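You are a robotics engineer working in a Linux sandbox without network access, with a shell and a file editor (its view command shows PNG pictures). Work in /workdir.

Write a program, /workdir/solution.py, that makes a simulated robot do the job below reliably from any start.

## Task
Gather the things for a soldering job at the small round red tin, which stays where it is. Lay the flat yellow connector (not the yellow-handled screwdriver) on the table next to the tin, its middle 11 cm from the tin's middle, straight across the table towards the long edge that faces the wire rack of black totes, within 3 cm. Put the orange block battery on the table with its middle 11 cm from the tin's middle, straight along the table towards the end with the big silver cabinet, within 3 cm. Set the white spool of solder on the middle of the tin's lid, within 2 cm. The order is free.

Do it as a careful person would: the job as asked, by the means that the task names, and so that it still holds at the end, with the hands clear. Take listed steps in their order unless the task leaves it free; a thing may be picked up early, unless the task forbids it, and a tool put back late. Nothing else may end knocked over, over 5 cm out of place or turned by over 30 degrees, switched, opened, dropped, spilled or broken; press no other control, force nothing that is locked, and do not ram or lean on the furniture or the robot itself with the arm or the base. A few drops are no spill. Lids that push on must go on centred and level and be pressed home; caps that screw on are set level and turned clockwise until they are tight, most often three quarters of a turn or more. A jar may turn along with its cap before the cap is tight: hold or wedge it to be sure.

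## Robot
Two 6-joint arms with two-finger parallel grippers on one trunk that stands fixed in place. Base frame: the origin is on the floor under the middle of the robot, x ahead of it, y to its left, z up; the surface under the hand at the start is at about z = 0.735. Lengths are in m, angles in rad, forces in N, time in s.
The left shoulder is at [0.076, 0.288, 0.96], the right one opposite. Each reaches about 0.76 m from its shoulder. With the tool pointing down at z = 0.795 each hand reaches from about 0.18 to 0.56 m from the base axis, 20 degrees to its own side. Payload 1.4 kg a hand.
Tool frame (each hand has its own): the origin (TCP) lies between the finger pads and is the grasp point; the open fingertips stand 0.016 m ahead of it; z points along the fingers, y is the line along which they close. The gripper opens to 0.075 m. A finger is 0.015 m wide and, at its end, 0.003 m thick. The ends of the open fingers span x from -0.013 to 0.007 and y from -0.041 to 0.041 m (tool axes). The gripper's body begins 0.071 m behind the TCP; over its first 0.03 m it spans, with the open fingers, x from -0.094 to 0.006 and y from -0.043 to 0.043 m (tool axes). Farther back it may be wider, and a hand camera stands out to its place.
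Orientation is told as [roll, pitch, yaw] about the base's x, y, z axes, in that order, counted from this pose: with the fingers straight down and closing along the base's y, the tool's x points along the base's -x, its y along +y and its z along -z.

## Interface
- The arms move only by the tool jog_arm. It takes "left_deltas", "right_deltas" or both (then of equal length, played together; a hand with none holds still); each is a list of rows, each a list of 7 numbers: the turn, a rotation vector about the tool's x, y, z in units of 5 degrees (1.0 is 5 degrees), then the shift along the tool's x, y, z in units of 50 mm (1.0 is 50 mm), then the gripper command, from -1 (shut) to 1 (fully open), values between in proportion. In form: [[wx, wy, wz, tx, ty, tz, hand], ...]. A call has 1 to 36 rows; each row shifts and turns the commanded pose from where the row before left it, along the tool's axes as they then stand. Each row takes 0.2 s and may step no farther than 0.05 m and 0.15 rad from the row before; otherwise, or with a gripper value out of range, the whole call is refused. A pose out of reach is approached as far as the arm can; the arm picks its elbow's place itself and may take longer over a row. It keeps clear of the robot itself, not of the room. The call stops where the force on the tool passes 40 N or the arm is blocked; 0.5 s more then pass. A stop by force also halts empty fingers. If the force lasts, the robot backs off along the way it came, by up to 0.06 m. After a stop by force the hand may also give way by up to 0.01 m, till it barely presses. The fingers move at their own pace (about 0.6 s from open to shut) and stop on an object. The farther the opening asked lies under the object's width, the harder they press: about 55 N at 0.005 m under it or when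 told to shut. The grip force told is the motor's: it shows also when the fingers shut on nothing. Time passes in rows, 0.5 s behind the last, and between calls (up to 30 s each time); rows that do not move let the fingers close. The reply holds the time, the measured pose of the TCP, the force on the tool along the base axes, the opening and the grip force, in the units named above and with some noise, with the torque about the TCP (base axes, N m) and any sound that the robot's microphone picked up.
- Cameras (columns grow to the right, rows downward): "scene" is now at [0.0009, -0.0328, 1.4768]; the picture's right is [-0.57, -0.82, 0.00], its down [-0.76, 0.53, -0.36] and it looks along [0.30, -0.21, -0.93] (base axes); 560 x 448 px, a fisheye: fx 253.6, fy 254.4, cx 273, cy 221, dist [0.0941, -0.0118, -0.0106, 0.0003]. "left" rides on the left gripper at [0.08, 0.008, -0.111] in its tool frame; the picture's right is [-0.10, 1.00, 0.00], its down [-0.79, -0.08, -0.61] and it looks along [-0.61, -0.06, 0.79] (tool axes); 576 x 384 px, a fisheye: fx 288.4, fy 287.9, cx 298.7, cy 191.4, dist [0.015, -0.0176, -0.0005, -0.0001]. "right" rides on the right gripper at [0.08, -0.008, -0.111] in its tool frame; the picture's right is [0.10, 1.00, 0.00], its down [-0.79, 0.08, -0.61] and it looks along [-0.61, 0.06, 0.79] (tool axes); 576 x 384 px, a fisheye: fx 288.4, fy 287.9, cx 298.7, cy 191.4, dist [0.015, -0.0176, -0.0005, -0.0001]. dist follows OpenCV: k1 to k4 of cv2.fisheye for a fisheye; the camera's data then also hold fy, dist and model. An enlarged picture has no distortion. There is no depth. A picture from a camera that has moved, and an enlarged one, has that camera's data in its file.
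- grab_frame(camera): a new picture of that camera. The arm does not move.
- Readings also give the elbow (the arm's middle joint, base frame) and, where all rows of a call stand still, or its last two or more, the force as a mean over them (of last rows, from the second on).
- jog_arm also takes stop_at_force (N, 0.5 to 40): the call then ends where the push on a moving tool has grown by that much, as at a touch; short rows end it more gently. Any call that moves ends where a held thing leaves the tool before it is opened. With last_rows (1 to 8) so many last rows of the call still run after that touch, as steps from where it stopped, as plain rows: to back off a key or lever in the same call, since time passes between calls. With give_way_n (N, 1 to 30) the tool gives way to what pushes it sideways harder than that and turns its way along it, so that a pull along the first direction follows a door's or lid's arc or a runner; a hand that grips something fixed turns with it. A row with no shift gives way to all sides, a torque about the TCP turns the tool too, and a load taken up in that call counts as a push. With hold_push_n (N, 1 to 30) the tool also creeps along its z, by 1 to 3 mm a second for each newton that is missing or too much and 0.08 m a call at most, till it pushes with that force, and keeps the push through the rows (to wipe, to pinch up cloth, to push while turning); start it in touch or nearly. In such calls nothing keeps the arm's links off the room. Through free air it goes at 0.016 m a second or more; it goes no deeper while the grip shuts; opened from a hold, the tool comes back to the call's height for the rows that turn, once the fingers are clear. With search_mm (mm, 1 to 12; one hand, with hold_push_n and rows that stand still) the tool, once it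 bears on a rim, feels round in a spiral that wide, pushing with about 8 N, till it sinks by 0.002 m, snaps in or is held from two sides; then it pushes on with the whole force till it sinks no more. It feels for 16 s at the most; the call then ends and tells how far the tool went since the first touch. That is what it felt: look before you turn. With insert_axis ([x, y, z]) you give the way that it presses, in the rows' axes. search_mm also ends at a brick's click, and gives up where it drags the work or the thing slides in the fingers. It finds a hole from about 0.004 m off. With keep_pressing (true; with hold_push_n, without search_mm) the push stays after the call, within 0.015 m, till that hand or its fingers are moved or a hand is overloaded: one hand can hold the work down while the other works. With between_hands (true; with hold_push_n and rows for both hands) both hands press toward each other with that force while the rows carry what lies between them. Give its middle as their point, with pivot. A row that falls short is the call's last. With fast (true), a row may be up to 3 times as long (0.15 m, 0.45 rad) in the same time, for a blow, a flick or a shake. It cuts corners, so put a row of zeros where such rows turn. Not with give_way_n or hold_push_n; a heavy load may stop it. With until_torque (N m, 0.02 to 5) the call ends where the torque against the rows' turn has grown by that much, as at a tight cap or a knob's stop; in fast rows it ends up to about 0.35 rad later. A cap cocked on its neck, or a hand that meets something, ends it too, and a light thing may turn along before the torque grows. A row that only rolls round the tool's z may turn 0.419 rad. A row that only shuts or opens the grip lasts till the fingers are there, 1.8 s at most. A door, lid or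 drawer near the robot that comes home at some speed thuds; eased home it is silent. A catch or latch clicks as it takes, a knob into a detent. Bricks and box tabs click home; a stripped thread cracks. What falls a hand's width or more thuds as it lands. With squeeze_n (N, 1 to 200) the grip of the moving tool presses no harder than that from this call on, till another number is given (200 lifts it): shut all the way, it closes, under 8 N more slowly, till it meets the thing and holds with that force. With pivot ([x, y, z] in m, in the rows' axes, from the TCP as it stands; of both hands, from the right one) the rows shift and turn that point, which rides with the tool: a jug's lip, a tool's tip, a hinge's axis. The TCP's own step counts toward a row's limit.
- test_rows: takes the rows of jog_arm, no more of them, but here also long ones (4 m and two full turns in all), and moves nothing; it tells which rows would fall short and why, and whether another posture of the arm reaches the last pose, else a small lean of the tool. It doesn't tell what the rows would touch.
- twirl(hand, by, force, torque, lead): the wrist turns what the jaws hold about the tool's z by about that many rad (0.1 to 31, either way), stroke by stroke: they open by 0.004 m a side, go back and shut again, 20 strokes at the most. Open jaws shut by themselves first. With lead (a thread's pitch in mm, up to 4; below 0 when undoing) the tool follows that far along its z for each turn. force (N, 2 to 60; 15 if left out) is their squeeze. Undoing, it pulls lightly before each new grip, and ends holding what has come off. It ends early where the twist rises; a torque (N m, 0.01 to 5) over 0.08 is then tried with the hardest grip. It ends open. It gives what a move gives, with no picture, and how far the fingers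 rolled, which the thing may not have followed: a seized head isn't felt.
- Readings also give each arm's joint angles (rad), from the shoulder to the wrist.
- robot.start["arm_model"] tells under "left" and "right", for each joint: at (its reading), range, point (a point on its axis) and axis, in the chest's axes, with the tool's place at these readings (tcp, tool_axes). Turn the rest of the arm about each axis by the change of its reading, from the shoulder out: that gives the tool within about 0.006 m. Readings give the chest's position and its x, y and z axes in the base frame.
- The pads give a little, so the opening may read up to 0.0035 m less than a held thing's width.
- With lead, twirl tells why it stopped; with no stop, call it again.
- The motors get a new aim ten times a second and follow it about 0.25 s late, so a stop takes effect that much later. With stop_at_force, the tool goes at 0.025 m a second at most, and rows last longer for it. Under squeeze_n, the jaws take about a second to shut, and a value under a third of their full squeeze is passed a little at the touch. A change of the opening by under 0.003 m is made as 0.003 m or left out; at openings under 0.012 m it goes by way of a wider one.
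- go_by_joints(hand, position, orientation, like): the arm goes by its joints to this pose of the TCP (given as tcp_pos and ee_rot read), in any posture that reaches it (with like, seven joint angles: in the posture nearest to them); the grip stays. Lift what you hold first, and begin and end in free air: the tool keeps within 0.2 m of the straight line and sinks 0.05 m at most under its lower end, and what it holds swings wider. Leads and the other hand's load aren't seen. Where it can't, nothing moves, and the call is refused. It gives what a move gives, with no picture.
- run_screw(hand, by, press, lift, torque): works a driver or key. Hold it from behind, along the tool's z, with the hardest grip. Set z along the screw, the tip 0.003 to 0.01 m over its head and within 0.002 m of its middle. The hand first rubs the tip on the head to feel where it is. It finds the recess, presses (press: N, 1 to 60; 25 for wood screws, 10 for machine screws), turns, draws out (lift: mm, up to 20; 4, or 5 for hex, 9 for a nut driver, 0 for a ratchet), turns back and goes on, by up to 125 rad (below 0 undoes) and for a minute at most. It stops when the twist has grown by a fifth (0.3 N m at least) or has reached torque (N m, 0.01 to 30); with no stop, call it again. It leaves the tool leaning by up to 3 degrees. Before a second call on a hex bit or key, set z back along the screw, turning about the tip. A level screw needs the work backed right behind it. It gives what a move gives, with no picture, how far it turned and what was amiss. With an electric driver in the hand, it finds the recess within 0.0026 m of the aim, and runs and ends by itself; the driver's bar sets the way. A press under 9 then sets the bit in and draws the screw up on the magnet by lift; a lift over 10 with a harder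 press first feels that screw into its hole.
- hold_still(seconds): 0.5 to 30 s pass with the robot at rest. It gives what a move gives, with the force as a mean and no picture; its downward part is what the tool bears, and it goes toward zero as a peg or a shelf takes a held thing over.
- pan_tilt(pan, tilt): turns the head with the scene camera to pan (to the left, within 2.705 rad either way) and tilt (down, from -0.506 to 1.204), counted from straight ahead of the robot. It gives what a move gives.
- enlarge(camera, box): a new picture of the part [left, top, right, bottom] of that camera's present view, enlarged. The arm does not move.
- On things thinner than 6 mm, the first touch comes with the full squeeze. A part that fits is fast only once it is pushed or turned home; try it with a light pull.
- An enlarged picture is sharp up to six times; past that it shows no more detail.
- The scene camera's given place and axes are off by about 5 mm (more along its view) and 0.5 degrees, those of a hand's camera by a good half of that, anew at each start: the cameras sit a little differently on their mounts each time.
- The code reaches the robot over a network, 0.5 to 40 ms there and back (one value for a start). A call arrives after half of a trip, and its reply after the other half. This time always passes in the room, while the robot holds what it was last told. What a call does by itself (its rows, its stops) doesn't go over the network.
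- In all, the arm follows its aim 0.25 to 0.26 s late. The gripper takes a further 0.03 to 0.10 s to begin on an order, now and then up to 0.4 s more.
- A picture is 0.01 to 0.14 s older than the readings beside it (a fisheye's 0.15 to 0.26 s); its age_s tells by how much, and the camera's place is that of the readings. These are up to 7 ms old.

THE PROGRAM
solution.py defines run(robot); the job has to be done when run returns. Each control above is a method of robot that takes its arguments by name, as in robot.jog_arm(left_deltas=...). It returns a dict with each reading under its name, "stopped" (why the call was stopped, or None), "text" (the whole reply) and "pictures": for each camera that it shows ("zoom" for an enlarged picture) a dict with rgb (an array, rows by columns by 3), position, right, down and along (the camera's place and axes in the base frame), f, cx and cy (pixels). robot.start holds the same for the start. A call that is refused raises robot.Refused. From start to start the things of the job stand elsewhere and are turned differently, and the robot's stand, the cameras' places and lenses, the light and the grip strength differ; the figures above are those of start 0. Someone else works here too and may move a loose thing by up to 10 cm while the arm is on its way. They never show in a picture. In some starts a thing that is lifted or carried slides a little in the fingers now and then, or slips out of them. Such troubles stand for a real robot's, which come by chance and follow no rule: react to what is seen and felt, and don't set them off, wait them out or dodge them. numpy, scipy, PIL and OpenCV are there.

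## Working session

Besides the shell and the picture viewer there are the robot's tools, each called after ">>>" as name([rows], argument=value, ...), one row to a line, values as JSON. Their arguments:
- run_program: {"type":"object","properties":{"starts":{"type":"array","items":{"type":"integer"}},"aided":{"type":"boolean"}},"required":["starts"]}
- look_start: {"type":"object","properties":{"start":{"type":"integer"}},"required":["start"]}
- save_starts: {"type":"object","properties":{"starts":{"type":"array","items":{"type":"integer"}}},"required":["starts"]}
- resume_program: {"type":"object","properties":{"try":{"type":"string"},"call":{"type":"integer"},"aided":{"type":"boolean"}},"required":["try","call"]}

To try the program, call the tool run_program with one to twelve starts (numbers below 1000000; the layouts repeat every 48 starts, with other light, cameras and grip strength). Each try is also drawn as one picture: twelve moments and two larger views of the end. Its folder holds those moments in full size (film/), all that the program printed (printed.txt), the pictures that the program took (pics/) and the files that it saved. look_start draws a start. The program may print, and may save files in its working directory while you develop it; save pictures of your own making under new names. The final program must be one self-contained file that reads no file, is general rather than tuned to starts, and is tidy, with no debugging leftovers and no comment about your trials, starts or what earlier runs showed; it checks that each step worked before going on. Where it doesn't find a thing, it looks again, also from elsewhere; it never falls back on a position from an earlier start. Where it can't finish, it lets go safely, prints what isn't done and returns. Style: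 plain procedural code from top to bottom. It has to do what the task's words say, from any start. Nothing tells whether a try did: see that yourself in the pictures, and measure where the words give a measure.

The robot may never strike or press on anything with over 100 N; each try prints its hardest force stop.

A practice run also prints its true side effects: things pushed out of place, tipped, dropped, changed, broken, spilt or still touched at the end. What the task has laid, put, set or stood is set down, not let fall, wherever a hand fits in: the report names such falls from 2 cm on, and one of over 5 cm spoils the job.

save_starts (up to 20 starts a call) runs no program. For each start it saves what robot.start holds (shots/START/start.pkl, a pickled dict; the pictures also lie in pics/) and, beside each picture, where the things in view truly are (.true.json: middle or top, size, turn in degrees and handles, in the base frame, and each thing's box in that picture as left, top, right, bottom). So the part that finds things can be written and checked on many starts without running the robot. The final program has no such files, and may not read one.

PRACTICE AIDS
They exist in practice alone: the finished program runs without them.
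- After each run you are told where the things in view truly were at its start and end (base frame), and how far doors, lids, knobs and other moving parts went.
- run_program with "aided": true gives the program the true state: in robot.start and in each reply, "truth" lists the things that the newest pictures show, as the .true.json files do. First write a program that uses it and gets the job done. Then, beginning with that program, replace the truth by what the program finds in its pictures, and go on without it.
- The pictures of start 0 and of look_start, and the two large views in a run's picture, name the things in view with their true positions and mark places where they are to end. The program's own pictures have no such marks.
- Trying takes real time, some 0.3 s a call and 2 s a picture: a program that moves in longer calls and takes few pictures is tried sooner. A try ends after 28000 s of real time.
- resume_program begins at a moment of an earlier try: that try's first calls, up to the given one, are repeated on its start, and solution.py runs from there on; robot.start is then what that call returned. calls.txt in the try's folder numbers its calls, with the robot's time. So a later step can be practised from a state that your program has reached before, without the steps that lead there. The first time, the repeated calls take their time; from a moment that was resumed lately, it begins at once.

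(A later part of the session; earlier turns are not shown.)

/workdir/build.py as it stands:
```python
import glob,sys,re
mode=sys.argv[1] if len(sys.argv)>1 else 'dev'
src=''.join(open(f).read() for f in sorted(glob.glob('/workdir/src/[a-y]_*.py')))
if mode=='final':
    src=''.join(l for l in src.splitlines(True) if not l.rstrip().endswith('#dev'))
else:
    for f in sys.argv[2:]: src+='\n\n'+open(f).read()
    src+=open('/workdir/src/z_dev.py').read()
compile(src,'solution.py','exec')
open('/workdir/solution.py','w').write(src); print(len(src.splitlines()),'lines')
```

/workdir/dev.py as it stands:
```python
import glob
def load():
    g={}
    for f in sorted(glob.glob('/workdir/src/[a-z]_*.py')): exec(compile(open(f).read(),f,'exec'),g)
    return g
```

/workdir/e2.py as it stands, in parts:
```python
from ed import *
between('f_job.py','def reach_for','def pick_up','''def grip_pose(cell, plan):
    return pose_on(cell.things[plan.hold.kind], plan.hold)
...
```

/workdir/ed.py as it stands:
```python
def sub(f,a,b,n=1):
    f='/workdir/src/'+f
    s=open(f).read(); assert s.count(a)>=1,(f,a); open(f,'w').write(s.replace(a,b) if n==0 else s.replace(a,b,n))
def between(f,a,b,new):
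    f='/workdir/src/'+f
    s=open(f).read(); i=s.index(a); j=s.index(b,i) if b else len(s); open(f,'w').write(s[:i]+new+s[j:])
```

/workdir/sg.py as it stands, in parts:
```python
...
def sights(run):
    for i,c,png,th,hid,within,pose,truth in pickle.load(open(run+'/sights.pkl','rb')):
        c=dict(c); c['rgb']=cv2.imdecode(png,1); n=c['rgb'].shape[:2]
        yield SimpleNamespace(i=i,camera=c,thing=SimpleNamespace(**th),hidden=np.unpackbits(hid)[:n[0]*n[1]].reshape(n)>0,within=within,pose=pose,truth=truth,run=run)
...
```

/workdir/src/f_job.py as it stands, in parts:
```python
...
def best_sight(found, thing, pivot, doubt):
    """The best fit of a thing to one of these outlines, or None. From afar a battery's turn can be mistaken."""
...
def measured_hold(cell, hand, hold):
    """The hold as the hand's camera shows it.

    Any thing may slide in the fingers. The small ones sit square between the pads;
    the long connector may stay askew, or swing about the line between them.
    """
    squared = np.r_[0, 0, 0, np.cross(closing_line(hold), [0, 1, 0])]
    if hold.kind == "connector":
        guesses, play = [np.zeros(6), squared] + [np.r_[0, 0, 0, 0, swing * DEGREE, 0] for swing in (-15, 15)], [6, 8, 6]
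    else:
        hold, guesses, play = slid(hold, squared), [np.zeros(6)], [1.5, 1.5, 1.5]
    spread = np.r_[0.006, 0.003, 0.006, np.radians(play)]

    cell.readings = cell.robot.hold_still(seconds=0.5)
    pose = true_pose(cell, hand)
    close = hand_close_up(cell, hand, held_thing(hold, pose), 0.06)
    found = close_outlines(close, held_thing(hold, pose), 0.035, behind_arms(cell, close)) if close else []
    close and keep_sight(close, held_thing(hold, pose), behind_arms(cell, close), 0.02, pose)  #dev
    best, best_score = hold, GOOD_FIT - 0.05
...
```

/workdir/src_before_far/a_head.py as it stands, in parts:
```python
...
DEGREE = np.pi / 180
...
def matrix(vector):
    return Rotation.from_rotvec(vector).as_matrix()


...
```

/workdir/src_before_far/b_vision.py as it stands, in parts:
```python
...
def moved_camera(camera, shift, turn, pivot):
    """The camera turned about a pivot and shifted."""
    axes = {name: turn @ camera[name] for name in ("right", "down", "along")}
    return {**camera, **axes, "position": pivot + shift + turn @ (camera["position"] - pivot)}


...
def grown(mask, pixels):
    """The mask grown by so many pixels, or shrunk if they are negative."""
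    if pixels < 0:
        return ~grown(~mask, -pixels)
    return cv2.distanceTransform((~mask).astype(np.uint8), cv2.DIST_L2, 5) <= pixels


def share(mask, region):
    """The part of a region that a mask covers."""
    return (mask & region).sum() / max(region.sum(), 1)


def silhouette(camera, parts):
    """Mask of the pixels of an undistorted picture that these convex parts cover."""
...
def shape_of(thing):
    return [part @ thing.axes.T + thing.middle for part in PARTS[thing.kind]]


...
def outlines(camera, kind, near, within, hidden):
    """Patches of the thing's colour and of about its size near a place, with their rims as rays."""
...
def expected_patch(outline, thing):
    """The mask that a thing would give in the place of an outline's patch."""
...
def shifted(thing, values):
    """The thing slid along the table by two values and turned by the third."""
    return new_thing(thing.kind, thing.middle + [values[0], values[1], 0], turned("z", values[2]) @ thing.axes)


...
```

```bash
cd /workdir; python - <<'E'
from ed import *
sub('f_job.py','''        guesses, play = [np.zeros(6), squared] + [np.r_[0, 0, 0, 0, swing * DEGREE, 0] for swing in (-15, 15)], [6, 8, 6]
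''','''        guesses, play = [squared] + [np.r_[0, 0, 0, 0, swing * DEGREE, 0] for swing in (0, -15, 15)], [6, 8, 6]
''')
sub('f_job.py','[1.5, 1.5, 1.5]','[2, 2, 2]')
E
python build.py dev
cat > t52.py <<'E'
# battery sights: score at the hand's looks, with and without the cap counting as outside
import dev,glob,pickle,sys
G=dev.load(); globals().update({k:v for k,v in G.items() if k!='__builtins__'})
rows=[]
for d in sorted(glob.glob('runs/04[78]*')):
    try: S=pickle.load(open(d+'/sights.pkl','rb'))
    except: continue
    for n,c,png,th,hid,within,pose,truth in S:
        if th['kind']!='battery': continue
        cam=dict(c,rgb=cv2.imdecode(png,1)); th=SimpleNamespace(**th)
        hidden=np.unpackbits(hid)[:cam['rgb'][...,0].size].reshape(cam['rgb'].shape[:2])>0
        found=[o for o in outlines(cam,'battery',th.middle,0.045,hidden) if o.shows=='colour']
        if within<0.025 or not found: continue
        f=best_sight(found,th,pose[0],0.7)
        o,t=f.sights[0]; v=f.values; turn=matrix(v[3:6])
        o=SimpleNamespace(**{**vars(o),'camera':moved_camera(o.camera,v[:3],turn,pose[0])}); t=shifted(t,v[6:])
        a=share(grown(silhouette(o.camera,shape_of(t)),2),o.patch); b=share(grown(expected_patch(o,t),2),o.patch)
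        rows.append((f.score,a,b))
        if b<0.95: print(d,n,round(f.score,2),round(a,2),round(b,2))
print(len(rows),np.round(np.percentile(np.array(rows),[0,10,50],axis=0),2).tolist())
E
python t52.py
```

```text
1767 lines
runs/047_start199 112 0.97 1.0 0.92
runs/047_start199 116 1.0 1.0 0.91
runs/048_start217 107 0.7 0.93 0.81
runs/048_start217 107 0.7 0.93 0.81
72 [[0.7, 0.93, 0.81], [0.96, 1.0, 0.98], [1.0, 1.0, 0.99]]
```

>>> run_program(starts=[219,223,231,232,233,234,235,236,238,239,213,198])

```text
start 219: the program ran to its end; ended at 417 s after 263 calls; force stops 0; side effects: none; picture: runs/049_start219/film.png
truly, at the start (base frame, m): thermocouple connector middle [0.714, 0.058, 0.746], turned -104.0 degrees; work table top [0.59, -0.15, 0.735], turned -90.0 degrees; block battery middle [0.525, 0.14, 0.759], turned 135.0 degrees; solder spool middle [0.377, -0.234, 0.75], turned -136.0 degrees; flux tin lid middle [0.41, -0.05, 0.788], turned -90.0 degrees; flux tin middle [0.41, -0.05, 0.763], turned -90.0 degrees; motor connector middle [0.525, -0.264, 0.745], turned -90.0 degrees; rubber grommet middle [0.379, 0.325, 0.738], turned -90.0 degrees; splice connector middle [0.325, 0.37, 0.74], turned -70.0 degrees; stepper motor middle [0.63, -0.005, 0.764], turned -80.0 degrees; screwdriver middle [0.639, -0.353, 0.747], turned -160.0 degrees; blower rotor middle [0.225, 0.492, 1.144], turned to 0.0 degrees (shut 0.0, open 360.0); data plug middle [0.526, 0.285, 0.739], turned -90.0 degrees; power adapter middle [0.606, 0.102, 0.749], turned 60.0 degrees; carton lid middle [0.624, -0.502, 0.77], turned to -0.0 degrees (shut 0.0, open 150.0); usb cable middle [0.461, 0.375, 0.737]
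truly, at the end (base frame, m): thermocouple connector middle [0.524, -0.053, 0.746], turned -148.0 degrees; work table top [0.59, -0.15, 0.735], turned -90.0 degrees; block battery middle [0.423, -0.159, 0.759], turned 129.0 degrees; solder spool middle [0.415, -0.051, 0.81], turned -134.0 degrees; flux tin lid middle [0.41, -0.05, 0.788], turned -90.0 degrees
truly, parts that move: blower rotor turns from 0 (shut) to 360 (open) degrees: 0 at the start, 0 to 0 on the way, 0 at the end; carton lid turns from 0 (shut) to 150 (open) degrees: -0 at the start, -0 to -0 on the way, -0 at the end; laptop lid turns from 0 (shut) to 135 (open) degrees: 107 at the start, 107 to 107 on the way, 107 at the end
Setback: the spool is not where it was.
The connector, the battery and the spool are in place.

start 223: the program ran to its end; ended at 333 s after 218 calls; force stops 0; side effects: none; picture: runs/049_start223/film.png
truly, at the start (base frame, m): thermocouple connector middle [0.489, 0.575, 0.746], turned -59.0 degrees; work table top [0.523, 0.311, 0.735], turned -45.0 degrees; block battery middle [0.225, 0.427, 0.759], turned -66.0 degrees; solder spool middle [0.268, 0.076, 0.75], turned -39.0 degrees; flux tin lid middle [0.325, 0.255, 0.788], turned -45.0 degrees; data plug middle [0.17, 0.573, 0.739], turned -45.0 degrees; usb cable middle [0.061, 0.591, 0.737]; rubber grommet middle [0.038, 0.498, 0.738], turned -45.0 degrees; laptop lid middle [-0.077, 0.654, 0.871], turned to 107.0 degrees (shut 0.0, open 135.0); power adapter middle [0.356, 0.5, 0.749], turned 105.0 degrees; usb plug middle [0.351, 0.579, 0.738], turned -35.0 degrees; flux tin middle [0.325, 0.255, 0.763], turned -45.0 degrees; laptop middle [0.038, 0.758, 0.744], turned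 -48.0 degrees; stepper motor middle [0.449, 0.442, 0.764], turned -35.0 degrees; blower rotor middle [-0.189, 0.507, 1.144], turned to 0.0 degrees (shut 0.0, open 360.0); motor connector middle [0.558, 0.185, 0.745], turned -45.0 degrees
truly, at the end (base frame, m): thermocouple connector middle [0.413, 0.335, 0.746], turned -58.0 degrees; work table top [0.523, 0.311, 0.735], turned -45.0 degrees; block battery middle [0.403, 0.175, 0.759], turned -50.0 degrees; solder spool middle [0.326, 0.255, 0.81], turned -41.0 degrees; flux tin lid middle [0.325, 0.255, 0.788], turned -45.0 degrees
truly, parts that move: laptop lid turns from 0 (shut) to 135 (open) degrees: 107 at the start, 107 to 107 on the way, 107 at the end; blower rotor turns from 0 (shut) to 360 (open) degrees: 0 at the start, 0 to 0 on the way, 0 at the end; carton lid turns from 0 (shut) to 150 (open) degrees: -0 at the start, -0 to -0 on the way, -0 at the end
The connector, the battery and the spool are in place.

start 231: the program ran to its end; ended at 340 s after 218 calls; force stops 0; side effects: none; picture: runs/049_start231/film.png
truly, at the start (base frame, m): thermocouple connector middle [0.542, 0.578, 0.746], turned -59.0 degrees; work table top [0.558, 0.347, 0.735], turned -45.0 degrees; block battery middle [0.303, 0.528, 0.759], turned 86.0 degrees; solder spool middle [0.278, 0.101, 0.75], turned -143.0 degrees; flux tin lid middle [0.361, 0.29, 0.788], turned -45.0 degrees; data plug middle [0.205, 0.609, 0.739], turned -45.0 degrees; rubber grommet middle [0.073, 0.533, 0.738], turned -45.0 degrees; usb cable middle [0.096, 0.626, 0.737]; laptop lid middle [-0.042, 0.689, 0.871], turned to 107.0 degrees (shut 0.0, open 135.0); flux tin middle [0.361, 0.29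, 0.763], turned -45.0 degrees; power adapter middle [0.391, 0.536, 0.749], turned 105.0 degrees; blower rotor middle [-0.154, 0.542, 1.144], turned to 0.0 degrees (shut 0.0, open 360.0); usb plug middle [0.387, 0.614, 0.738], turned -35.0 degrees; laptop middle [0.073, 0.793, 0.744], turned -48.0 degrees; stepper motor middle [0.484, 0.477, 0.764], turned -35.0 degrees; blower stand middle [-0.214, 0.549, 0.948], turned -45.0 degrees
truly, at the end (base frame, m): thermocouple connector middle [0.449, 0.372, 0.746], turned -59.0 degrees; work table top [0.558, 0.347, 0.735], turned -45.0 degrees; block battery middle [0.435, 0.213, 0.759], turned 90.0 degrees; solder spool middle [0.362, 0.29, 0.81], turned -143.0 degrees; flux tin lid middle [0.361, 0.29, 0.788], turned -45.0 degrees
truly, parts that move: laptop lid turns from 0 (shut) to 135 (open) degrees: 107 at the start, 107 to 107 on the way, 107 at the end; blower rotor turns from 0 (shut) to 360 (open) degrees: 0 at the start, 0 to 0 on the way, 0 at the end; carton lid turns from 0 (shut) to 150 (open) degrees: -0 at the start, -0 to -0 on the way, -0 at the end
The connector, the battery and the spool are in place.

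start 232: the program ran to its end; ended at 357 s after 241 calls; force stops 0; side effects: none; picture: runs/049_start232/film.png
truly, at the start (base frame, m): thermocouple connector middle [0.725, 0.096, 0.746], turned -104.0 degrees; work table top [0.59, -0.2, 0.735], turned -90.0 degrees; block battery middle [0.456, 0.056, 0.759], turned -3.0 degrees; solder spool middle [0.325, -0.331, 0.75], turned 166.0 degrees; flux tin lid middle [0.41, -0.1, 0.788], turned -90.0 degrees; laptop lid middle [0.408, 0.467, 0.871], turned to 107.0 degrees (shut 0.0, open 135.0); blower stand middle [0.187, 0.489, 0.948], turned -90.0 degrees; blower rotor middle [0.225, 0.442, 1.144], turned to 0.0 degrees (shut 0.0, open 360.0); splice connector middle [0.325, 0.32, 0.74], turned -70.0 degrees; inline regulator middle [0.097, 0.567, 0.863], turned -90.0 degrees; rubber grommet middle [0.379, 0.275, 0.738], turned -90.0 degrees; usb cable middle [0.461, 0.325, 0.737]; flux tin middle [0.41, -0.1, 0.763], turned -90.0 degrees; usb plug middle [0.416, 0.594, 0.738], turned 80.0 degrees; regulator lead middle [0.097, 0.567, 0.75]; laptop middle [0.563, 0.458, 0.744], turned -93.0 degrees
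truly, at the end (base frame, m): thermocouple connector middle [0.522, -0.109, 0.746], turned -161.0 degrees; work table top [0.59, -0.2, 0.735], turned -90.0 degrees; block battery middle [0.411, -0.211, 0.759], turned -1.0 degrees; solder spool middle [0.416, -0.098, 0.81], turned 167.0 degrees; flux tin lid middle [0.41, -0.1, 0.788], turned -90.0 degrees; blower rotor middle [0.225, 0.442, 1.144], turned to 0.0 degrees (shut 0.0, open 360.0)
truly, parts that move: laptop lid turns from 0 (shut) to 135 (open) degrees: 107 at the start, 107 to 107 on the way, 107 at the end; blower rotor turns from 0 (shut) to 360 (open) degrees: 0 at the start, 0 to 0 on the way, 0 at the end; carton lid turns from 0 (shut) to 150 (open) degrees: -0 at the start, -0 to -0 on the way, -0 at the end
The connector, the battery and the spool are in place.

start 233: the program ran to its end; ended at 397 s after 253 calls; force stops 0; side effects: none; picture: runs/049_start233/film.png
truly, at the start (base frame, m): thermocouple connector middle [0.563, 0.539, 0.746], turned -59.0 degrees; work table top [0.559, 0.276, 0.735], turned -45.0 degrees; block battery middle [0.414, 0.371, 0.759], turned 83.0 degrees; solder spool middle [0.417, -0.04, 0.75], turned 133.0 degrees; flux tin lid middle [0.361, 0.219, 0.788], turned -45.0 degrees; laptop lid middle [-0.042, 0.618, 0.871], turned to 107.0 degrees (shut 0.0, open 135.0); data plug middle [0.206, 0.538, 0.739], turned -45.0 degrees; usb cable middle [0.096, 0.555, 0.737]; flux tin middle [0.361, 0.219, 0.763], turned -45.0 degrees; laptop middle [0.074, 0.722, 0.744], turned -48.0 degrees; usb plug middle [0.387, 0.543, 0.738], turned -35.0 degrees; power adapter middle [0.391, 0.465, 0.749], turned 105.0 degrees;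 blower rotor middle [-0.153, 0.472, 1.144], turned to 0.0 degrees (shut 0.0, open 360.0); motor connector middle [0.593, 0.149, 0.745], turned -45.0 degrees; blower stand middle [-0.214, 0.478, 0.948], turned -45.0 degrees; usb plug middle [-0.126, 0.714, 0.738], turned 125.0 degrees
truly, at the end (base frame, m): thermocouple connector middle [0.442, 0.3, 0.746], turned -61.0 degrees; work table top [0.559, 0.276, 0.735], turned -45.0 degrees; block battery middle [0.439, 0.14, 0.759], turned 80.0 degrees; solder spool middle [0.362, 0.219, 0.81], turned 129.0 degrees; flux tin lid middle [0.361, 0.219, 0.788], turned -45.0 degrees
truly, parts that move: laptop lid turns from 0 (shut) to 135 (open) degrees: 107 at the start, 107 to 107 on the way, 107 at the end; blower rotor turns from 0 (shut) to 360 (open) degrees: 0 at the start, 0 to 0 on the way, 0 at the end; carton lid turns from 0 (shut) to 150 (open) degrees: -0 at the start, -0 to -0 on the way, -0 at the end
Setback: the spool is not where it was.
The connector, the battery and the spool are in place.

start 234: the program ran to its end; ended at 340 s after 217 calls; force stops 0; side effects: none; picture: runs/049_start234/film.png
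truly, at the start (base frame, m): thermocouple connector middle [0.738, 0.12, 0.746], turned -104.0 degrees; work table top [0.59, -0.15, 0.735], turned -90.0 degrees; block battery middle [0.416, 0.151, 0.759], turned -118.0 degrees; solder spool middle [0.233, -0.057, 0.75], turned -95.0 degrees; flux tin lid middle [0.41, -0.05, 0.788], turned -90.0 degrees; laptop lid middle [0.408, 0.517, 0.871], turned to 107.0 degrees (shut 0.0, open 135.0); blower stand middle [0.187, 0.539, 0.948], turned -90.0 degrees; blower lead middle [0.097, 0.617, 1.007]; splice connector middle [0.325, 0.37, 0.74], turned -70.0 degrees; inline regulator middle [0.097, 0.617, 0.863], turned -90.0 degrees; flux tin middle [0.41, -0.05, 0.763], turned -90.0 degrees; rubber grommet middle [0.379, 0.325, 0.738], turned -90.0 degrees; usb cable middle [0.461, 0.375, 0.737]; regulator lead middle [0.097, 0.617, 0.75]; usb plug middle [0.416, 0.644, 0.738], turned 80.0 degrees; motor connector middle [0.525, -0.264, 0.745], turned -90.0 degrees
truly, at the end (base frame, m): thermocouple connector middle [0.526, -0.058, 0.746], turned -159.0 degrees; work table top [0.59, -0.15, 0.735], turned -90.0 degrees; block battery middle [0.417, -0.156, 0.759], turned -120.0 degrees; solder spool middle [0.411, -0.052, 0.81], turned -44.0 degrees; flux tin lid middle [0.41, -0.05, 0.788], turned -90.0 degrees
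truly, parts that move: laptop lid turns from 0 (shut) to 135 (open) degrees: 107 at the start, 107 to 107 on the way, 107 at the end; blower rotor turns from 0 (shut) to 360 (open) degrees: 0 at the start, 0 to 0 on the way, 0 at the end; carton lid turns from 0 (shut) to 150 (open) degrees: -0 at the start, -0 to -0 on the way, -0 at the end
The connector, the battery and the spool are in place.

start 235: the program ran to its end; ended at 354 s after 226 calls; force stops 0; side effects: none; picture: runs/049_start235/film.png
truly, at the start (base frame, m): thermocouple connector middle [0.701, 0.115, 0.746], turned -104.0 degrees; work table top [0.59, -0.1, 0.735], turned -90.0 degrees; block battery middle [0.461, 0.113, 0.759], turned -155.0 degrees; solder spool middle [0.371, -0.185, 0.75], turned 177.0 degrees; flux tin lid middle [0.41, 0.0, 0.788], turned -90.0 degrees; motor connector middle [0.525, -0.214, 0.745], turned -90.0 degrees; flux tin middle [0.41, 0.0, 0.763], turned -90.0 degrees; rubber grommet middle [0.379, 0.375, 0.738], turned -90.0 degrees; splice connector middle [0.325, 0.42, 0.74], turned -70.0 degrees; data plug middle [0.526, 0.335, 0.739], turned -90.0 degrees; screwdriver middle [0.639, -0.303, 0.747], turned -160.0 degrees; power adapter middle [0.606, 0.152, 0.749], turned 60.0 degrees; stepper motor middle [0.63, 0.045, 0.764], turned -80.0 degrees; usb cable middle [0.461, 0.425, 0.737]; carton lid middle [0.624, -0.452, 0.77], turned to -0.0 degrees (shut 0.0, open 150.0); blower rotor middle [0.225, 0.542, 1.144], turned to 0.0 degrees (shut 0.0, open 360.0)
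truly, at the end (base frame, m): thermocouple connector middle [0.531, -0.001, 0.746], turned -157.0 degrees; work table top [0.59, -0.1, 0.735], turned -90.0 degrees; block battery middle [0.42, -0.111, 0.759], turned -158.0 degrees; solder spool middle [0.412, 0.002, 0.81], turned 164.0 degrees; flux tin lid middle [0.41, 0.0, 0.788], turned -90.0 degrees
truly, parts that move: carton lid turns from 0 (shut) to 150 (open) degrees: -0 at the start, -0 to -0 on the way, -0 at the end; blower rotor turns from 0 (shut) to 360 (open) degrees: 0 at the start, 0 to 0 on the way, 0 at the end
The connector, the battery and the spool are in place.

start 236: the program ran to its end; ended at 341 s after 222 calls; force stops 0; side effects: none; picture: runs/049_start236/film.png
truly, at the start (base frame, m): thermocouple connector middle [0.492, 0.507, 0.746], turned -59.0 degrees; work table top [0.559, 0.276, 0.735], turned -45.0 degrees; block battery middle [0.266, 0.348, 0.759], turned -47.0 degrees; solder spool middle [0.25, -0.018, 0.75], turned 66.0 degrees; flux tin lid middle [0.361, 0.219, 0.788], turned -45.0 degrees; data plug middle [0.206, 0.538, 0.739], turned -45.0 degrees; laptop lid middle [-0.042, 0.618, 0.871], turned to 107.0 degrees (shut 0.0, open 135.0); usb cable middle [0.096, 0.555, 0.737]; rubber grommet middle [0.073, 0.462, 0.738], turned -45.0 degrees; flux tin middle [0.361, 0.219, 0.763], turned -45.0 degrees; laptop middle [0.074, 0.722, 0.744], turned -48.0 degrees; power adapter middle [0.391, 0.465, 0.749], turned 105.0 degrees; usb plug middle [0.387, 0.543, 0.738], turned -35.0 degrees; blower rotor middle [-0.153, 0.472, 1.144], turned to 0.0 degrees (shut 0.0, open 360.0); motor connector middle [0.593, 0.149, 0.745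], turned -45.0 degrees; stepper motor middle [0.484, 0.407, 0.764], turned -35.0 degrees
truly, at the end (base frame, m): thermocouple connector middle [0.444, 0.304, 0.746], turned -60.0 degrees; work table top [0.559, 0.276, 0.735], turned -45.0 degrees; block battery middle [0.436, 0.152, 0.759], turned -49.0 degrees; solder spool middle [0.363, 0.219, 0.81], turned 67.0 degrees; flux tin lid middle [0.361, 0.219, 0.788], turned -45.0 degrees
truly, parts that move: laptop lid turns from 0 (shut) to 135 (open) degrees: 107 at the start, 107 to 107 on the way, 107 at the end; blower rotor turns from 0 (shut) to 360 (open) degrees: 0 at the start, 0 to 0 on the way, 0 at the end; carton lid turns from 0 (shut) to 150 (open) degrees: -0 at the start, -0 to -0 on the way, -0 at the end
The connector, the battery and the spool are in place.

start 238: the program ran to its end; ended at 409 s after 263 calls; force stops 0; side effects: none; picture: runs/049_start238/film.png
truly, at the start (base frame, m): thermocouple connector middle [0.724, 0.081, 0.746], turned -104.0 degrees; work table top [0.59, -0.1, 0.735], turned -90.0 degrees; block battery middle [0.521, 0.111, 0.759], turned -141.0 degrees; solder spool middle [0.29, -0.2, 0.75], turned 64.0 degrees; flux tin lid middle [0.41, 0.0, 0.788], turned -90.0 degrees; flux tin middle [0.41, 0.0, 0.763], turned -90.0 degrees; rubber grommet middle [0.379, 0.375, 0.738], turned -90.0 degrees; motor connector middle [0.525, -0.214, 0.745], turned -90.0 degrees; splice connector middle [0.325, 0.42, 0.74], turned -70.0 degrees; data plug middle [0.526, 0.335, 0.739], turned -90.0 degrees; power adapter middle [0.606, 0.152, 0.749], turned 60.0 degrees; usb cable middle [0.461, 0.425, 0.737]; stepper motor middle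 [0.63, 0.045, 0.764], turned -80.0 degrees; blower rotor middle [0.225, 0.542, 1.144], turned to 0.0 degrees (shut 0.0, open 360.0); usb plug middle [0.658, 0.21, 0.738], turned -80.0 degrees
truly, at the end (base frame, m): thermocouple connector middle [0.522, 0.006, 0.746], turned -148.0 degrees; work table top [0.59, -0.1, 0.735], turned -90.0 degrees; block battery middle [0.407, -0.114, 0.759], turned -139.0 degrees; solder spool middle [0.412, -0.002, 0.81], turned 72.0 degrees; flux tin lid middle [0.41, 0.0, 0.788], turned -90.0 degrees
truly, parts that move: blower rotor turns from 0 (shut) to 360 (open) degrees: 0 at the start, 0 to 0 on the way, 0 at the end; carton lid turns from 0 (shut) to 150 (open) degrees: -0 at the start, -0 to -0 on the way, -0 at the end
Setback: the spool is not where it was.
The connector, the battery and the spool are in place.

start 239: the program ran to its end; ended at 358 s after 230 calls; force stops 0; side effects: none; picture: runs/049_start239/film.png
truly, at the start (base frame, m): thermocouple connector middle [0.765, 0.118, 0.746], turned -104.0 degrees; work table top [0.59, -0.1, 0.735], turned -90.0 degrees; block battery middle [0.504, 0.082, 0.759], turned 8.0 degrees; solder spool middle [0.213, -0.099, 0.75], turned 116.0 degrees; flux tin lid middle [0.41, 0.0, 0.788], turned -90.0 degrees; flux tin middle [0.41, 0.0, 0.763], turned -90.0 degrees; power adapter middle [0.606, 0.152, 0.749], turned 60.0 degrees; rubber grommet middle [0.379, 0.375, 0.738], turned -90.0 degrees; data plug middle [0.526, 0.335, 0.739], turned -90.0 degrees; motor connector middle [0.525, -0.214, 0.745], turned -90.0 degrees; stepper motor middle [0.63, 0.045, 0.764], turned -80.0 degrees; splice connector middle [0.325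, 0.42, 0.74], turned -70.0 degrees; usb plug middle [0.658, 0.21, 0.738], turned -80.0 degrees; usb cable middle [0.461, 0.425, 0.737]; laptop lid middle [0.408, 0.567, 0.871], turned to 107.0 degrees (shut 0.0, open 135.0)
truly, at the end (base frame, m): thermocouple connector middle [0.518, -0.011, 0.746], turned -169.0 degrees; work table top [0.59, -0.1, 0.735], turned -90.0 degrees; block battery middle [0.421, -0.108, 0.759], turned 13.0 degrees; solder spool middle [0.408, -0.001, 0.81], turned 76.0 degrees; flux tin lid middle [0.41, 0.0, 0.788], turned -90.0 degrees
truly, parts that move: laptop lid turns from 0 (shut) to 135 (open) degrees: 107 at the start, 107 to 107 on the way, 107 at the end; carton lid turns from 0 (shut) to 150 (open) degrees: -0 at the start, -0 to -0 on the way, -0 at the end
The connector, the battery and the spool are in place.

start 213: the program ran to its end; ended at 342 s after 227 calls; force stops 0; side effects: none; picture: runs/049_start213/film.png
truly, at the start (base frame, m): thermocouple connector middle [0.763, 0.088, 0.746], turned -104.0 degrees; work table top [0.59, -0.15, 0.735], turned -90.0 degrees; block battery middle [0.468, 0.024, 0.759], turned -160.0 degrees; solder spool middle [0.355, -0.245, 0.75], turned -107.0 degrees; flux tin lid middle [0.41, -0.05, 0.788], turned -90.0 degrees; motor connector middle [0.525, -0.264, 0.745], turned -90.0 degrees; flux tin middle [0.41, -0.05, 0.763], turned -90.0 degrees; rubber grommet middle [0.379, 0.325, 0.738], turned -90.0 degrees; splice connector middle [0.325, 0.37, 0.74], turned -70.0 degrees; data plug middle [0.526, 0.285, 0.739], turned -90.0 degrees; screwdriver middle [0.639, -0.353, 0.747], turned -160.0 degrees; power adapter middle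 [0.606, 0.102, 0.749], turned 60.0 degrees; carton lid middle [0.624, -0.502, 0.77], turned to -0.0 degrees (shut 0.0, open 150.0); usb cable middle [0.461, 0.375, 0.737]; stepper motor middle [0.63, -0.005, 0.764], turned -80.0 degrees; small carton middle [0.638, -0.502, 0.753], turned -90.0 degrees
truly, at the end (base frame, m): thermocouple connector middle [0.522, -0.056, 0.746], turned -158.0 degrees; work table top [0.59, -0.15, 0.735], turned -90.0 degrees; block battery middle [0.408, -0.159, 0.759], turned -162.0 degrees; solder spool middle [0.413, -0.05, 0.81], turned -106.0 degrees; flux tin lid middle [0.41, -0.05, 0.788], turned -90.0 degrees
truly, parts that move: carton lid turns from 0 (shut) to 150 (open) degrees: -0 at the start, -0 to -0 on the way, -0 at the end; blower rotor turns from 0 (shut) to 360 (open) degrees: 0 at the start, 0 to 0 on the way, 0 at the end; laptop lid turns from 0 (shut) to 135 (open) degrees: 107 at the start, 107 to 107 on the way, 107 at the end
The connector, the battery and the spool are in place.

start 198: the program ran to its end; ended at 1065 s after 653 calls; force stops 0; side effects: none; picture: runs/049_start198/film.png
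truly, at the start (base frame, m): thermocouple connector middle [0.713, -0.055, 0.746], turned -104.0 degrees; work table top [0.59, -0.2, 0.735], turned -90.0 degrees; block battery middle [0.372, 0.074, 0.759], turned 117.0 degrees; solder spool middle [0.214, -0.178, 0.75], turned 102.0 degrees; flux tin lid middle [0.41, -0.1, 0.788], turned -90.0 degrees; laptop lid middle [0.408, 0.467, 0.871], turned to 107.0 degrees (shut 0.0, open 135.0); blower rotor middle [0.225, 0.442, 1.144], turned to 0.0 degrees (shut 0.0, open 360.0); blower stand middle [0.187, 0.489, 0.948], turned -90.0 degrees; flux tin middle [0.41, -0.1, 0.763], turned -90.0 degrees; splice connector middle [0.325, 0.32, 0.74], turned -70.0 degrees; blower lead middle [0.097, 0.567, 1.007]; motor connector middle [0.525, -0.314, 0.745], turned -90.0 degrees; inline regulator middle [0.097, 0.567, 0.863], turned -90.0 degrees; rubber grommet middle [0.379, 0.275, 0.738], turned -90.0 degrees; usb cable middle [0.461, 0.325, 0.737]; usb plug middle [0.416, 0.594, 0.738], turned 80.0 degrees
truly, at the end (base frame, m): thermocouple connector middle [0.536, -0.093, 0.746], turned -33.0 degrees; work table top [0.59, -0.2, 0.735], turned -90.0 degrees; block battery middle [0.415, -0.207, 0.759], turned 121.0 degrees; solder spool middle [0.414, -0.098, 0.81], turned 38.0 degrees; flux tin lid middle [0.41, -0.1, 0.788], turned -90.0 degrees; blower rotor middle [0.225, 0.442, 1.144], turned to 0.0 degrees (shut 0.0, open 360.0)
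truly, parts that move: laptop lid turns from 0 (shut) to 135 (open) degrees: 107 at the start, 107 to 107 on the way, 107 at the end; blower rotor turns from 0 (shut) to 360 (open) degrees: 0 at the start, 0 to 0 on the way, 0 at the end; carton lid turns from 0 (shut) to 150 (open) degrees: -0 at the start, -0 to -0 on the way, -0 at the end
Setback: the spool is not where it was.
Setback: the spool is not where it was.
Setback: the left hand did not follow.
Setback: the spool is not where it was.
Setback: the left hand did not follow.
Setback: the right hand did not follow.
Setback: the left hand did not follow.
Setback: the spool is not where it was.
Setback: the left hand did not follow.
Setback: the right hand did not follow.
Setback: the left hand did not follow.
The connector, the battery and the spool are in place.
```

```bash
cd /workdir; grep -v "   ease\|warp\|  off \|  hold \|   down\|saw tin\|both\|find scene.* \(1.0\|0.9[0-9]*\)$" runs/049_start198/notes.txt | cut -c1-200 | head -150
```

```text
[20] rack 179.8 [np.int64(0), np.int64(5676)]
[29] find scene connector [723.5 -45.9 746. ] yaw -14  0.87
[41] plan connector right cost 10.1 (place 0.9) [705.8 -47.4 756.5] head 4 tilt 51 bank 14 pad [-9.3 -3.   9.3] open 60 gaps [ 6.6 15.6 12.3] spare 8 -> [ 517.6 -104.6  760.3] head 48 tilt 47 bank 14
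[41] plan battery right cost 0.7 (place 0.0) [376.2  80.9 767. ] head 28 tilt 12 bank 0 pad [0. 0. 2.] open 54 gaps [101.5  96.6  87.3] spare 45 -> [ 413.3 -203.8  767. ] head 30 tilt 12 bank 0
[45]   saw battery (0.86, 'whole', array([-3.1, 24. , -2.3,  4.7, -3.7,  0.7,  0.6, -4.9,  1.2]))
[46]   error [-6.1 28.  -1.7] [ 4.8 -4.2 -0.9]
[46] plan battery right cost 0.8 (place 0.0) [375.1  79.8 767. ] head 28 tilt 12 bank 0 pad [0. 0. 2.] open 54 gaps [100.1  95.9  87.3] spare 36 -> [ 413.3 -203.8  767. ] head 30 tilt 12 bank 0
[49]   saw battery (1.0, 'colour', array([ 0.2,  0.4, -4.7, -0.5, -0.7,  0. ,  0.1,  0.5, -0.1]))
[50]   error [-6.8 28.4 -6.1] [ 4.3 -5.1 -1.1]
[54]   saw battery (1.0, 'colour', array([ 1.9, -0.4,  2.3,  0.1,  0.5,  0. , -0.2,  0.2, -0.2]))
[55]   error [-5.7 27.6 -3. ] [ 4.3 -5.  -1. ]
[59]   saw battery (1.0, 'colour', array([ 1.8, -1.1, -0.2, -0.1,  0.3, -0. , -0.4,  0.2,  0.1]))
[60]   error [-4.1 25.9 -2.8] [ 4.3 -4.9 -1. ]
[62]   lowered [1.2 0.1 1.2] height 15.325466376035934 spare 35.82044873625784 [ 0.8 -0.4  1.3]
[63]   grip 0.0252 56.0
[66]   held at [376.6  75.1 783.1] yaw -62   0.92
[66]   placing 0.04 [ 413.6 -200.9  766.8] head 30 tilt 12 bank -0
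[69]   error [ 3.  15.3 -0.7] [ 2.4 -7.4 -2.1]
[71]   held at [ 425.5 -211.7  837.5] yaw -62   0.87
[71]   placing 0.04 [ 412.8 -201.1  775.9] head 30 tilt 11 bank -1
[90]   touch [ 2.5  2.3 -1.3]
[114] plan connector right cost 10.1 (place 1.1) [710.6 -47.  755.9] head 4 tilt 52 bank 14 pad [-4.6 -1.5  8.9] open 57 gaps [ 7.7 16.3  8.1] spare 7 -> [517.1 -95.8 759.4] head 18 tilt 49 bank 14
[117]   saw connector (0.52, 'colour', array([ 5.4, 11. , 15.8,  3. , -4.5,  1.1, -1.1, -2. ,  1.7]))
[117]   saw connector (0.52, 'colour', array([ 4.2, 11.3, 14.1,  2.6, -5.3,  1.3, -0.3, -2.3,  2.1]))
[117]   error [ 5.4 11.  15.8] [ 3.  -4.5  1.1]
[117] plan connector right cost 12.8 (place 1.0) [699.8 -50.3 756.9] head 5 tilt 51 bank 14 pad [-13.9  -4.5   9.6] open 63 gaps [ 5.5 14.6 12.7] spare 6 -> [ 521.  -112.1  761. ] head 68 tilt 47 bank
[120]   saw connector (0.61, 'colour', array([-0.7, -0.3, -2.2, -0.2, -0.3,  0. ,  0.3,  0.7, -0.1]))
[120]   saw connector (0.64, 'colour', array([-0.7, -0.3, -2.2, -0.2, -0.3,  0. ,  0.3,  0.7, -0.1]))
[120]   error [ 4.7 10.6 13.6] [ 2.8 -4.8  1.2]
[123]   saw connector (0.47, 'colour', array([-8.9, -0.3,  8. ,  0.1,  1.2,  0.1,  2.1,  0.8, -0.3]))
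[123]   saw connector (0.42, 'colour', array([-8.9, -0.3,  8. ,  0.1,  1.2,  0.1,  2.1,  0.8, -0.3]))
[123]   error [-4.2 10.4 21.6] [ 2.9 -3.6  1.3]
[123] plan connector right cost 16.6 (place 1.0) [702.2 -48.7 760.2] head 5 tilt 53 bank 21 pad [-13.9  -4.5  13.2] open 63 gaps [ 8.4 17.  10.2] spare 7 -> [ 521.3 -112.   764.1] head 68 tilt 49 bank
[128]   saw connector
[128]   unseen connector hidden
[130]   lowered [ 1.8 -0.  -0.4] height 3.9898639947466563e-14 spare 6.861280023258143 [-2.1 -1.1  1.7]
[131]   grip 0.0258 55.9
[134]   held at [716.2 -52.7 753.7] yaw -13   0.4
[134]   placing 1.03 [ 518.  -108.8  765.3] head 68 tilt 49 bank 21
[137]   unseen tin hidden
[139]   held at [524.8 -77.9 853.1] yaw 69   0.75
[139]   placing 0.58 [ 512.6 -120.6  770.4] head 61 tilt 52 bank 10
[156]   touch [7.5 2.8 4.5]
[179] plan spool right cost 2.4 (place 0.8) [ 220.9 -168.3  756.6] head -60 tilt -30 bank 0 pad [ 0.  0. -2.] open 75 gaps [31.7 20.3 36. ] spare 297 -> [418.5 -91.1 815.6] head -52 tilt -30 bank 0
[182]   saw spool (0.98, 'colour', array([12. ,  9.4, -4.8,  0.7, -3.7, -0.9, -1.8, -1.3,  0.2]))
[183]   error [ 8.5 10.1 -3.1] [ 0.3 -7.  -1. ]
[183] plan spool right cost 2.9 (place 0.9) [ 222.  -169.2  756.6] head -50 tilt -27 bank 0 pad [ 0.  0. -2.] open 75 gaps [26.6 15.4 42.1] spare 261 -> [418.3 -90.8 815.6] head -62 tilt -27 bank 0
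[186]   saw spool (0.0, 'edges', array([-0.8,  2.8, -6.8,  0.3, -0.1, -0. ,  0.1, -0.6, -0.2]))
[186]   unseen spool in sight
[188]   saw spool (0.0, 'edges', array([-1. ,  2.7, -7.8,  0.4, -0.1, -0.1,  0.2, -0.6,  0.4]))
[188]   unseen spool in sight
[188] SETBACK the spool is not where it was
[211] plan spool right cost 4.4 (place 1.2) [ 182.8 -223.1  756.5] head -0 tilt -39 bank 0 pad [ 0.  0. -2.] open 75 gaps [20.8 79.7 17.5] spare 215 -> [419.  -92.3 815.5] head -62 tilt -39 bank 0
[215]   saw spool (0.42, 'colour', array([  8.5,  13.7, -17.8,   2.1,  -3.5,  -1.2,  -1.6,  -2.6,  -0.1]))
[215]   saw spool (0.42, 'colour', array([  8.5,  13.7, -17.8,   2.1,  -3.5,  -1.2,  -1.6,  -2.6,  -0.1]))
[215]   unseen spool in sight
[217]   saw spool (0.42, 'colour', array([  8.9,  13.9, -17.9,   2. ,  -3.3,  -1.3,  -1.3,  -2.4,   1.4]))
[217]   saw spool (0.42, 'colour', array([  8.9,  13.9, -17.9,   2. ,  -3.3,  -1.3,  -1.3,  -2.4,   1.4]))
[217]   unseen spool in sight
[217] SETBACK the spool is not where it was
[240] plan spool left cost 4.7 (place 1.2) [ 183.2 -222.2  756.4] head 30 tilt -42 bank 0 pad [ 0.  0. -2.] open 75 gaps [17.5 56.  11.2] spare 22 -> [419.1 -89.9 815.4] head 63 tilt -42 bank 0
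[244]   saw spool (0.47, 'colour', array([  8.1,  18.5, -14.8,   3.8,  -2.3,  -0.8,  -1.3,  -3.8,  -0.5]))
[244]   saw spool (0.47, 'colour', array([  8.1,  18.5, -14.8,   3.8,  -2.3,  -0.8,  -1.3,  -3.8,  -0.5]))
[245]   error [  8.1  18.5 -14.8] [ 3.8 -2.3 -0.8]
[245] plan spool left cost 6.7 (place 0.9) [ 182.2 -225.9  762.3] head 30 tilt -45 bank 0 pad [0. 0. 4.] open 75 gaps [24.  53.6 11. ] spare 19 -> [419.3 -89.5 821.3] head 63 tilt -45 bank 0
[248]   saw spool (0.69, 'colour', array([ 0.1, -0.4, -1.9,  0.1,  0. ,  0.1,  0.3,  0.3, -0.4]))
[248]   saw spool (0.69, 'colour', array([ 0.1, -0.4, -1.9,  0.1,  0. ,  0.1,  0.3,  0.3, -0.4]))
[249]   error [  8.2  18.1 -16.8] [ 3.9 -2.2 -0.7]
[253]   saw spool (0.75, 'colour', array([-1. , -1.1, -2. , -0.1, -0. ,  0. ,  0.5,  0.2, -0.1]))
[253]   saw spool (0.75, 'colour', array([-1. , -1.1, -2. , -0.1, -0. ,  0. ,  0.5,  0.2, -0.1]))
[253]   error [  7.2  17.  -18.8] [ 3.8 -2.3 -0.7]
[255] STOP left None [0.6 0.6 0.5] [-21.5  -8.8 -32.3]
[256] SETBACK the left hand did not follow
[279] plan spool right cost 6.0 (place 1.4) [ 182.7 -222.5  756.5] head 30 tilt -39 bank 0 pad [ 0.  0. -2.] open 75 gaps [18.7 52.7 17.5] spare 203 -> [419.1 -92.3 815.5] head -59 tilt -39 bank 0
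[283]   saw spool (0.4, 'colour', array([  5.2,  18.2, -17. ,   4.2,  -2.5,  -1.2,  -1. ,  -3.8,   0.1]))
[283]   saw spool (0.4, 'colour', array([  5.2,  18.2, -17. ,   4.2,  -2.5,  -1.2,  -1. ,  -3.8,   0.1]))
[283]   unseen spool in sight
[285]   saw spool (0.4, 'colour', array([  5.5,  18. , -17.2,   4.1,  -2.5,  -1.3,  -0.9,  -4. ,  -0.1]))
[285]   saw spool (0.4, 'colour', array([  5.5,  18. , -17.2,   4.1,  -2.5,  -1.3,  -0.9,  -4. ,  -0.1]))
[285]   unseen spool in sight
[285] SETBACK the spool is not where it was
[308] plan spool left cost 7.1 (place 1.1) [ 183.  -222.1  756.4] head 40 tilt -42 bank 0 pad [ 0.  0. -2.] open 75 gaps [14.1 49.8 11.2] spare 59 -> [419.4 -89.7 815.4] head 61 tilt -42 bank 0
[312]   saw spool (0.47, 'colour', array([  8.2,  18. , -15.3,   4.1,  -2.1,  -1. ,  -1.3,  -3.4,   0.8]))
[312]   saw spool (0.47, 'colour', array([  8.2,  18. , -15.3,   4.1,  -2.1,  -1. ,  -1.3,  -3.4,   0.8]))
[313]   error [ 11.2  18.4 -15. ] [ 4.1 -2.5 -1.6]
[313] plan spool left cost 9.9 (place 0.6) [ 190.3 -221.4  764.3] head -150 tilt 60 bank 0 pad [ 0.  -0.  13.7] open 75 gaps [22.4  8.6  0. ] spare 34 -> [419.8 -83.2 823.3] head -99 tilt 60 bank 0
[318]   saw spool (0.85, 'edges', array([ 2.7, -1.7,  2.7, -0.3,  0.1,  0.3, -0.5,  0.7,  1. ]))
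[318]   saw spool (0.85, 'edges', array([ 2.7, -1.7,  2.7, -0.3,  0.1,  0.3, -0.5,  0.7,  1. ]))
[318]   error [ 14.   16.6 -12.3] [ 3.8 -2.4 -1.3]
[322]   saw spool (0.6, 'edges', array([-1.3,  1. , -5.6, -1.6,  1.6,  0. ,  0.2,  0.2, -0.3]))
[322]   saw spool (0.6, 'edges', array([-1.3,  1. , -5.6, -1.6,  1.6,  0. ,  0.2,  0.2, -0.3]))
[322]   error [ 12.7  17.7 -18. ] [ 2.2 -0.8 -1.3]
[327] STOP left None [ 5.7 -5.1 -1.2] [-37.2  -2.2 -13.2]
[327] SETBACK the left hand did not follow
[328] STOP left None [-0.1  0.2 -1.5] [13.8 27.9 70.3]
[329] STOP left None [-0.3  0.7 -1.3] [-47.8 130.3 297.4]
[352] plan spool right cost 7.4 (place 1.0) [ 183.2 -224.   756.4] head -30 tilt -42 bank 0 pad [ 0.  0. -2.] open 75 gaps [17.6 56.  11.2] spare 238 -> [419.3 -92.4 817. ] head -56 tilt -39 bank 0
[355]   saw spool (0.47, 'colour', array([  9.9,   7.7, -17.2,  -0.1,  -3.5,  -1.1,  -2. ,  -1.6,   0. ]))
[355]   saw spool (0.47, 'colour', array([  9.9,   7.7, -17.2,  -0.1,  -3.5,  -1.1,  -2. ,  -1.6,   0. ]))
[356]   error [  9.9   7.7 -17.2] [-0.1 -3.5 -1.1]
[356] plan spool right cost 8.2 (place 1.2) [ 181.3 -225.4  756.4] head -20 tilt -42 bank 0 pad [ 0.  0. -2.] open 75 gaps [19.3 63.1 11.2] spare 228 -> [419.1 -92.5 817. ] head -66 tilt -39 bank 0
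[359]   saw spool (0.63, 'colour', array([-0.4,  2.1, -2.2, -0. , -0.2, -0.1,  0.2, -0.2,  0.4]))
[359]   saw spool (0.63, 'colour', array([-0.4,  2.1, -2.2, -0. , -0.2, -0.1,  0.2, -0.2,  0.4]))
[360]   error [  5.2  11.5 -15.6] [-0.7 -7.8 -1.3]
[363]   saw spool (0.76, 'colour', array([-6.5, -0.4, -6.7, -0.1,  0.2,  0.2,  1.3,  0.1, -0.9]))
[363]   saw spool (0.76, 'colour', array([-6.5, -0.4, -6.7, -0.1,  0.2,  0.2,  1.3,  0.1, -0.9]))
[364]   error [ -2.4  10.4 -22.3] [-0.7 -7.7 -0.8]
[368]   saw spool (0.72, 'colour', array([-0.1,  0.2,  0.5, -0. ,  0.1,  0.1,  0. ,  0. , -0.4]))
[368]   saw spool (0.72, 'colour', array([-0.1,  0.2,  0.5, -0. ,  0.1,  0.1,  0. ,  0. , -0.4]))
[368]   error [ -2.5  10.7 -21.8] [-0.7 -7.6 -0.8]
[372] STOP right None [-1.   0.9  1.6] [-14.4  -3.1 -32.6]
[373] SETBACK the right hand did not follow
[395] plan spool left cost 8.2 (place 1.2) [ 183.1 -222.1  756.4] head 40 tilt -42 bank 0 pad [ 0.  0. -2.] open 75 gaps [14.2 49.8 11.2] spare 59 -> [419.2 -89.9 815.4] head 68 tilt -42 bank 0
[399]   saw spool (0.48, 'colour', array([  8.3,  18.1, -15.3,   4.1,  -2.1,  -0.7,  -1.1,  -3.5,  -1.2]))
[399]   saw spool (0.48, 'colour', array([  8.3,  18.1, -15.3,   4.1,  -2.1,  -0.7,  -1.1,  -3.5,  -1.2]))
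[400]   error [ 11.3  18.4 -15. ] [ 4.1 -2.5 -1.7]
[400] plan spool left cost 11.0 (place 1.1) [ 185.5 -224.2  757.7] head 30 tilt -48 bank 0 pad [ 0.   0.  -0.4] open 75 gaps [32.5 62.4  0.4] spare 23 -> [419.8 -89.3 816.7] head 59 tilt -48 bank 0
[403]   saw spool (0.71, 'colour', array([-0.3, -1. , -1.5,  0. ,  0.3,  0.2,  0.4,  0.4, -0.5]))
[403]   saw spool (0.71, 'colour', array([-0.3, -1. , -1.5,  0. ,  0.3,  0.2,  0.4,  0.4, -0.5]))
[404]   error [ 11.   17.3 -16.5] [ 4.2 -2.2 -1.5]
[407]   saw spool (0.76, 'colour', array([-0.7,  0.2, -1.9, -0.2, -0.2,  0.1,  0.4,  0. , -0.6]))
[407]   saw spool (0.76, 'colour', array([-0.7,  0.2, -1.9, -0.2, -0.2,  0.1,  0.4,  0. , -0.6]))
[407]   error [ 10.3  17.5 -18.4] [ 3.9 -2.3 -1.4]
[411] STOP left None [-1.6  2.  -0.3] [-31.5 -11.8 -24.5]
[412] SETBACK the left hand did not follow
[435] plan spool right cost 9.4 (place 1.3) [ 182.9 -222.7  756.5] head 20 tilt -39 bank 0 pad [ 0.  0. -2.] open 75 gaps [19.4 60.7 17.5] spare 204 -> [419.2 -92.3 815.5] head -58 tilt -39 bank 0
[439]   saw spool (0.41, 'colour', array([  6.9,  17.3, -17.9,   3.3,  -2.7,  -1.1,  -1.1,  -3.3,  -0.4]))
[439]   saw spool (0.41, 'colour', array([  6.9,  17.3, -17.9,   3.3,  -2.7,  -1.1,  -1.1,  -3.3,  -0.4]))
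[439]   unseen spool in sight
[441]   saw spool (0.41, 'colour', array([  7.7,  17.3, -17.7,   3.3,  -2.7,  -1.2,  -0.3,  -3.3,   0.2]))
[441]   saw spool (0.41, 'colour', array([  7.7,  17.3, -17.7,   3.3,  -2.7,  -1.2,  -0.3,  -3.3,   0.2]))
[441]   unseen spool in sight
[441] SETBACK the spool is not where it was
[464] plan spool left cost 10.0 (place 1.2) [ 183.  -222.   756.4] head 40 tilt -42 bank 0 pad [ 0.  0. -2.] open 75 gaps [14.1 49.8 11.2] spare 59 -> [419.2 -89.6 815.4] head 66 tilt -42 bank 0
[468]   saw spool (0.48, 'colour', array([  7.7,  18.6, -15.6,   4.2,  -2. ,  -0.7,  -1.3,  -3. ,  -0.4]))
[468]   saw spool (0.48, 'colour', array([  7.7,  18.6, -15.6,   4.2,  -2. ,  -0.7,  -1.3,  -3. ,  -0.4]))
[469]   error [ 11.1  18.4 -15.3] [ 4.2 -2.5 -1.6]
[469] plan spool left cost 12.6 (place 1.1) [ 185.1 -224.5  759.4] head 30 tilt -42 bank 0 pad [0. 0. 1.] open 75 gaps [20.  54.6 14.2] spare 24 -> [419.5 -89.7 818.4] head 56 tilt -42 bank 0
[472]   saw spool (0.67, 'colour', array([ 2.6, -0.1, -1.2,  0. ,  0.2,  0.2, -0.4,  0. , -0. ]))
[472]   saw spool (0.67, 'colour', array([ 2.6, -0.1, -1.2,  0. ,  0.2,  0.2, -0.4,  0. , -0. ]))
[473]   error [ 13.7  18.3 -16.5] [ 4.2 -2.3 -1.5]
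[476]   saw spool (0.77, 'colour', array([-3.2, -0. , -2.3, -0.2, -0.1, -0. ,  0.7,  0.4,  0. ]))
[476]   saw spool (0.77, 'colour', array([-3.2, -0. , -2.3, -0.2, -0.1, -0. ,  0.7,  0.4,  0. ]))
[476]   error [ 10.5  18.3 -18.8] [ 4.  -2.4 -1.5]
[479] STOP left None [ 2.1 -3.1 -0.2] [-26.3  -9.8 -27.6]
[480] SETBACK the left hand did not follow
[503] plan spool right cost 10.6 (place 0.8) [ 183.2 -224.6  759.3] head -40 tilt -45 bank 0 pad [0. 0. 1.] open 75 gaps [20.3 50.   8. ] spare 245 -> [419.4 -92.6 819.9] head -58 tilt -42 bank 0
[507]   saw spool (0.52, 'colour', array([ 10.6,   6. , -17. ,  -1.4,  -3.4,  -1. ,  -0.9,  -0.8,   1.1]))
[507]   saw spool (0.52, 'colour', array([ 10.6,   6. , -17. ,  -1.4,  -3.4,  -1. ,  -0.9,  -0.8,   1.1]))
[508]   error [  6.    7.3 -12.8] [-1.7 -7.3 -1.4]
```

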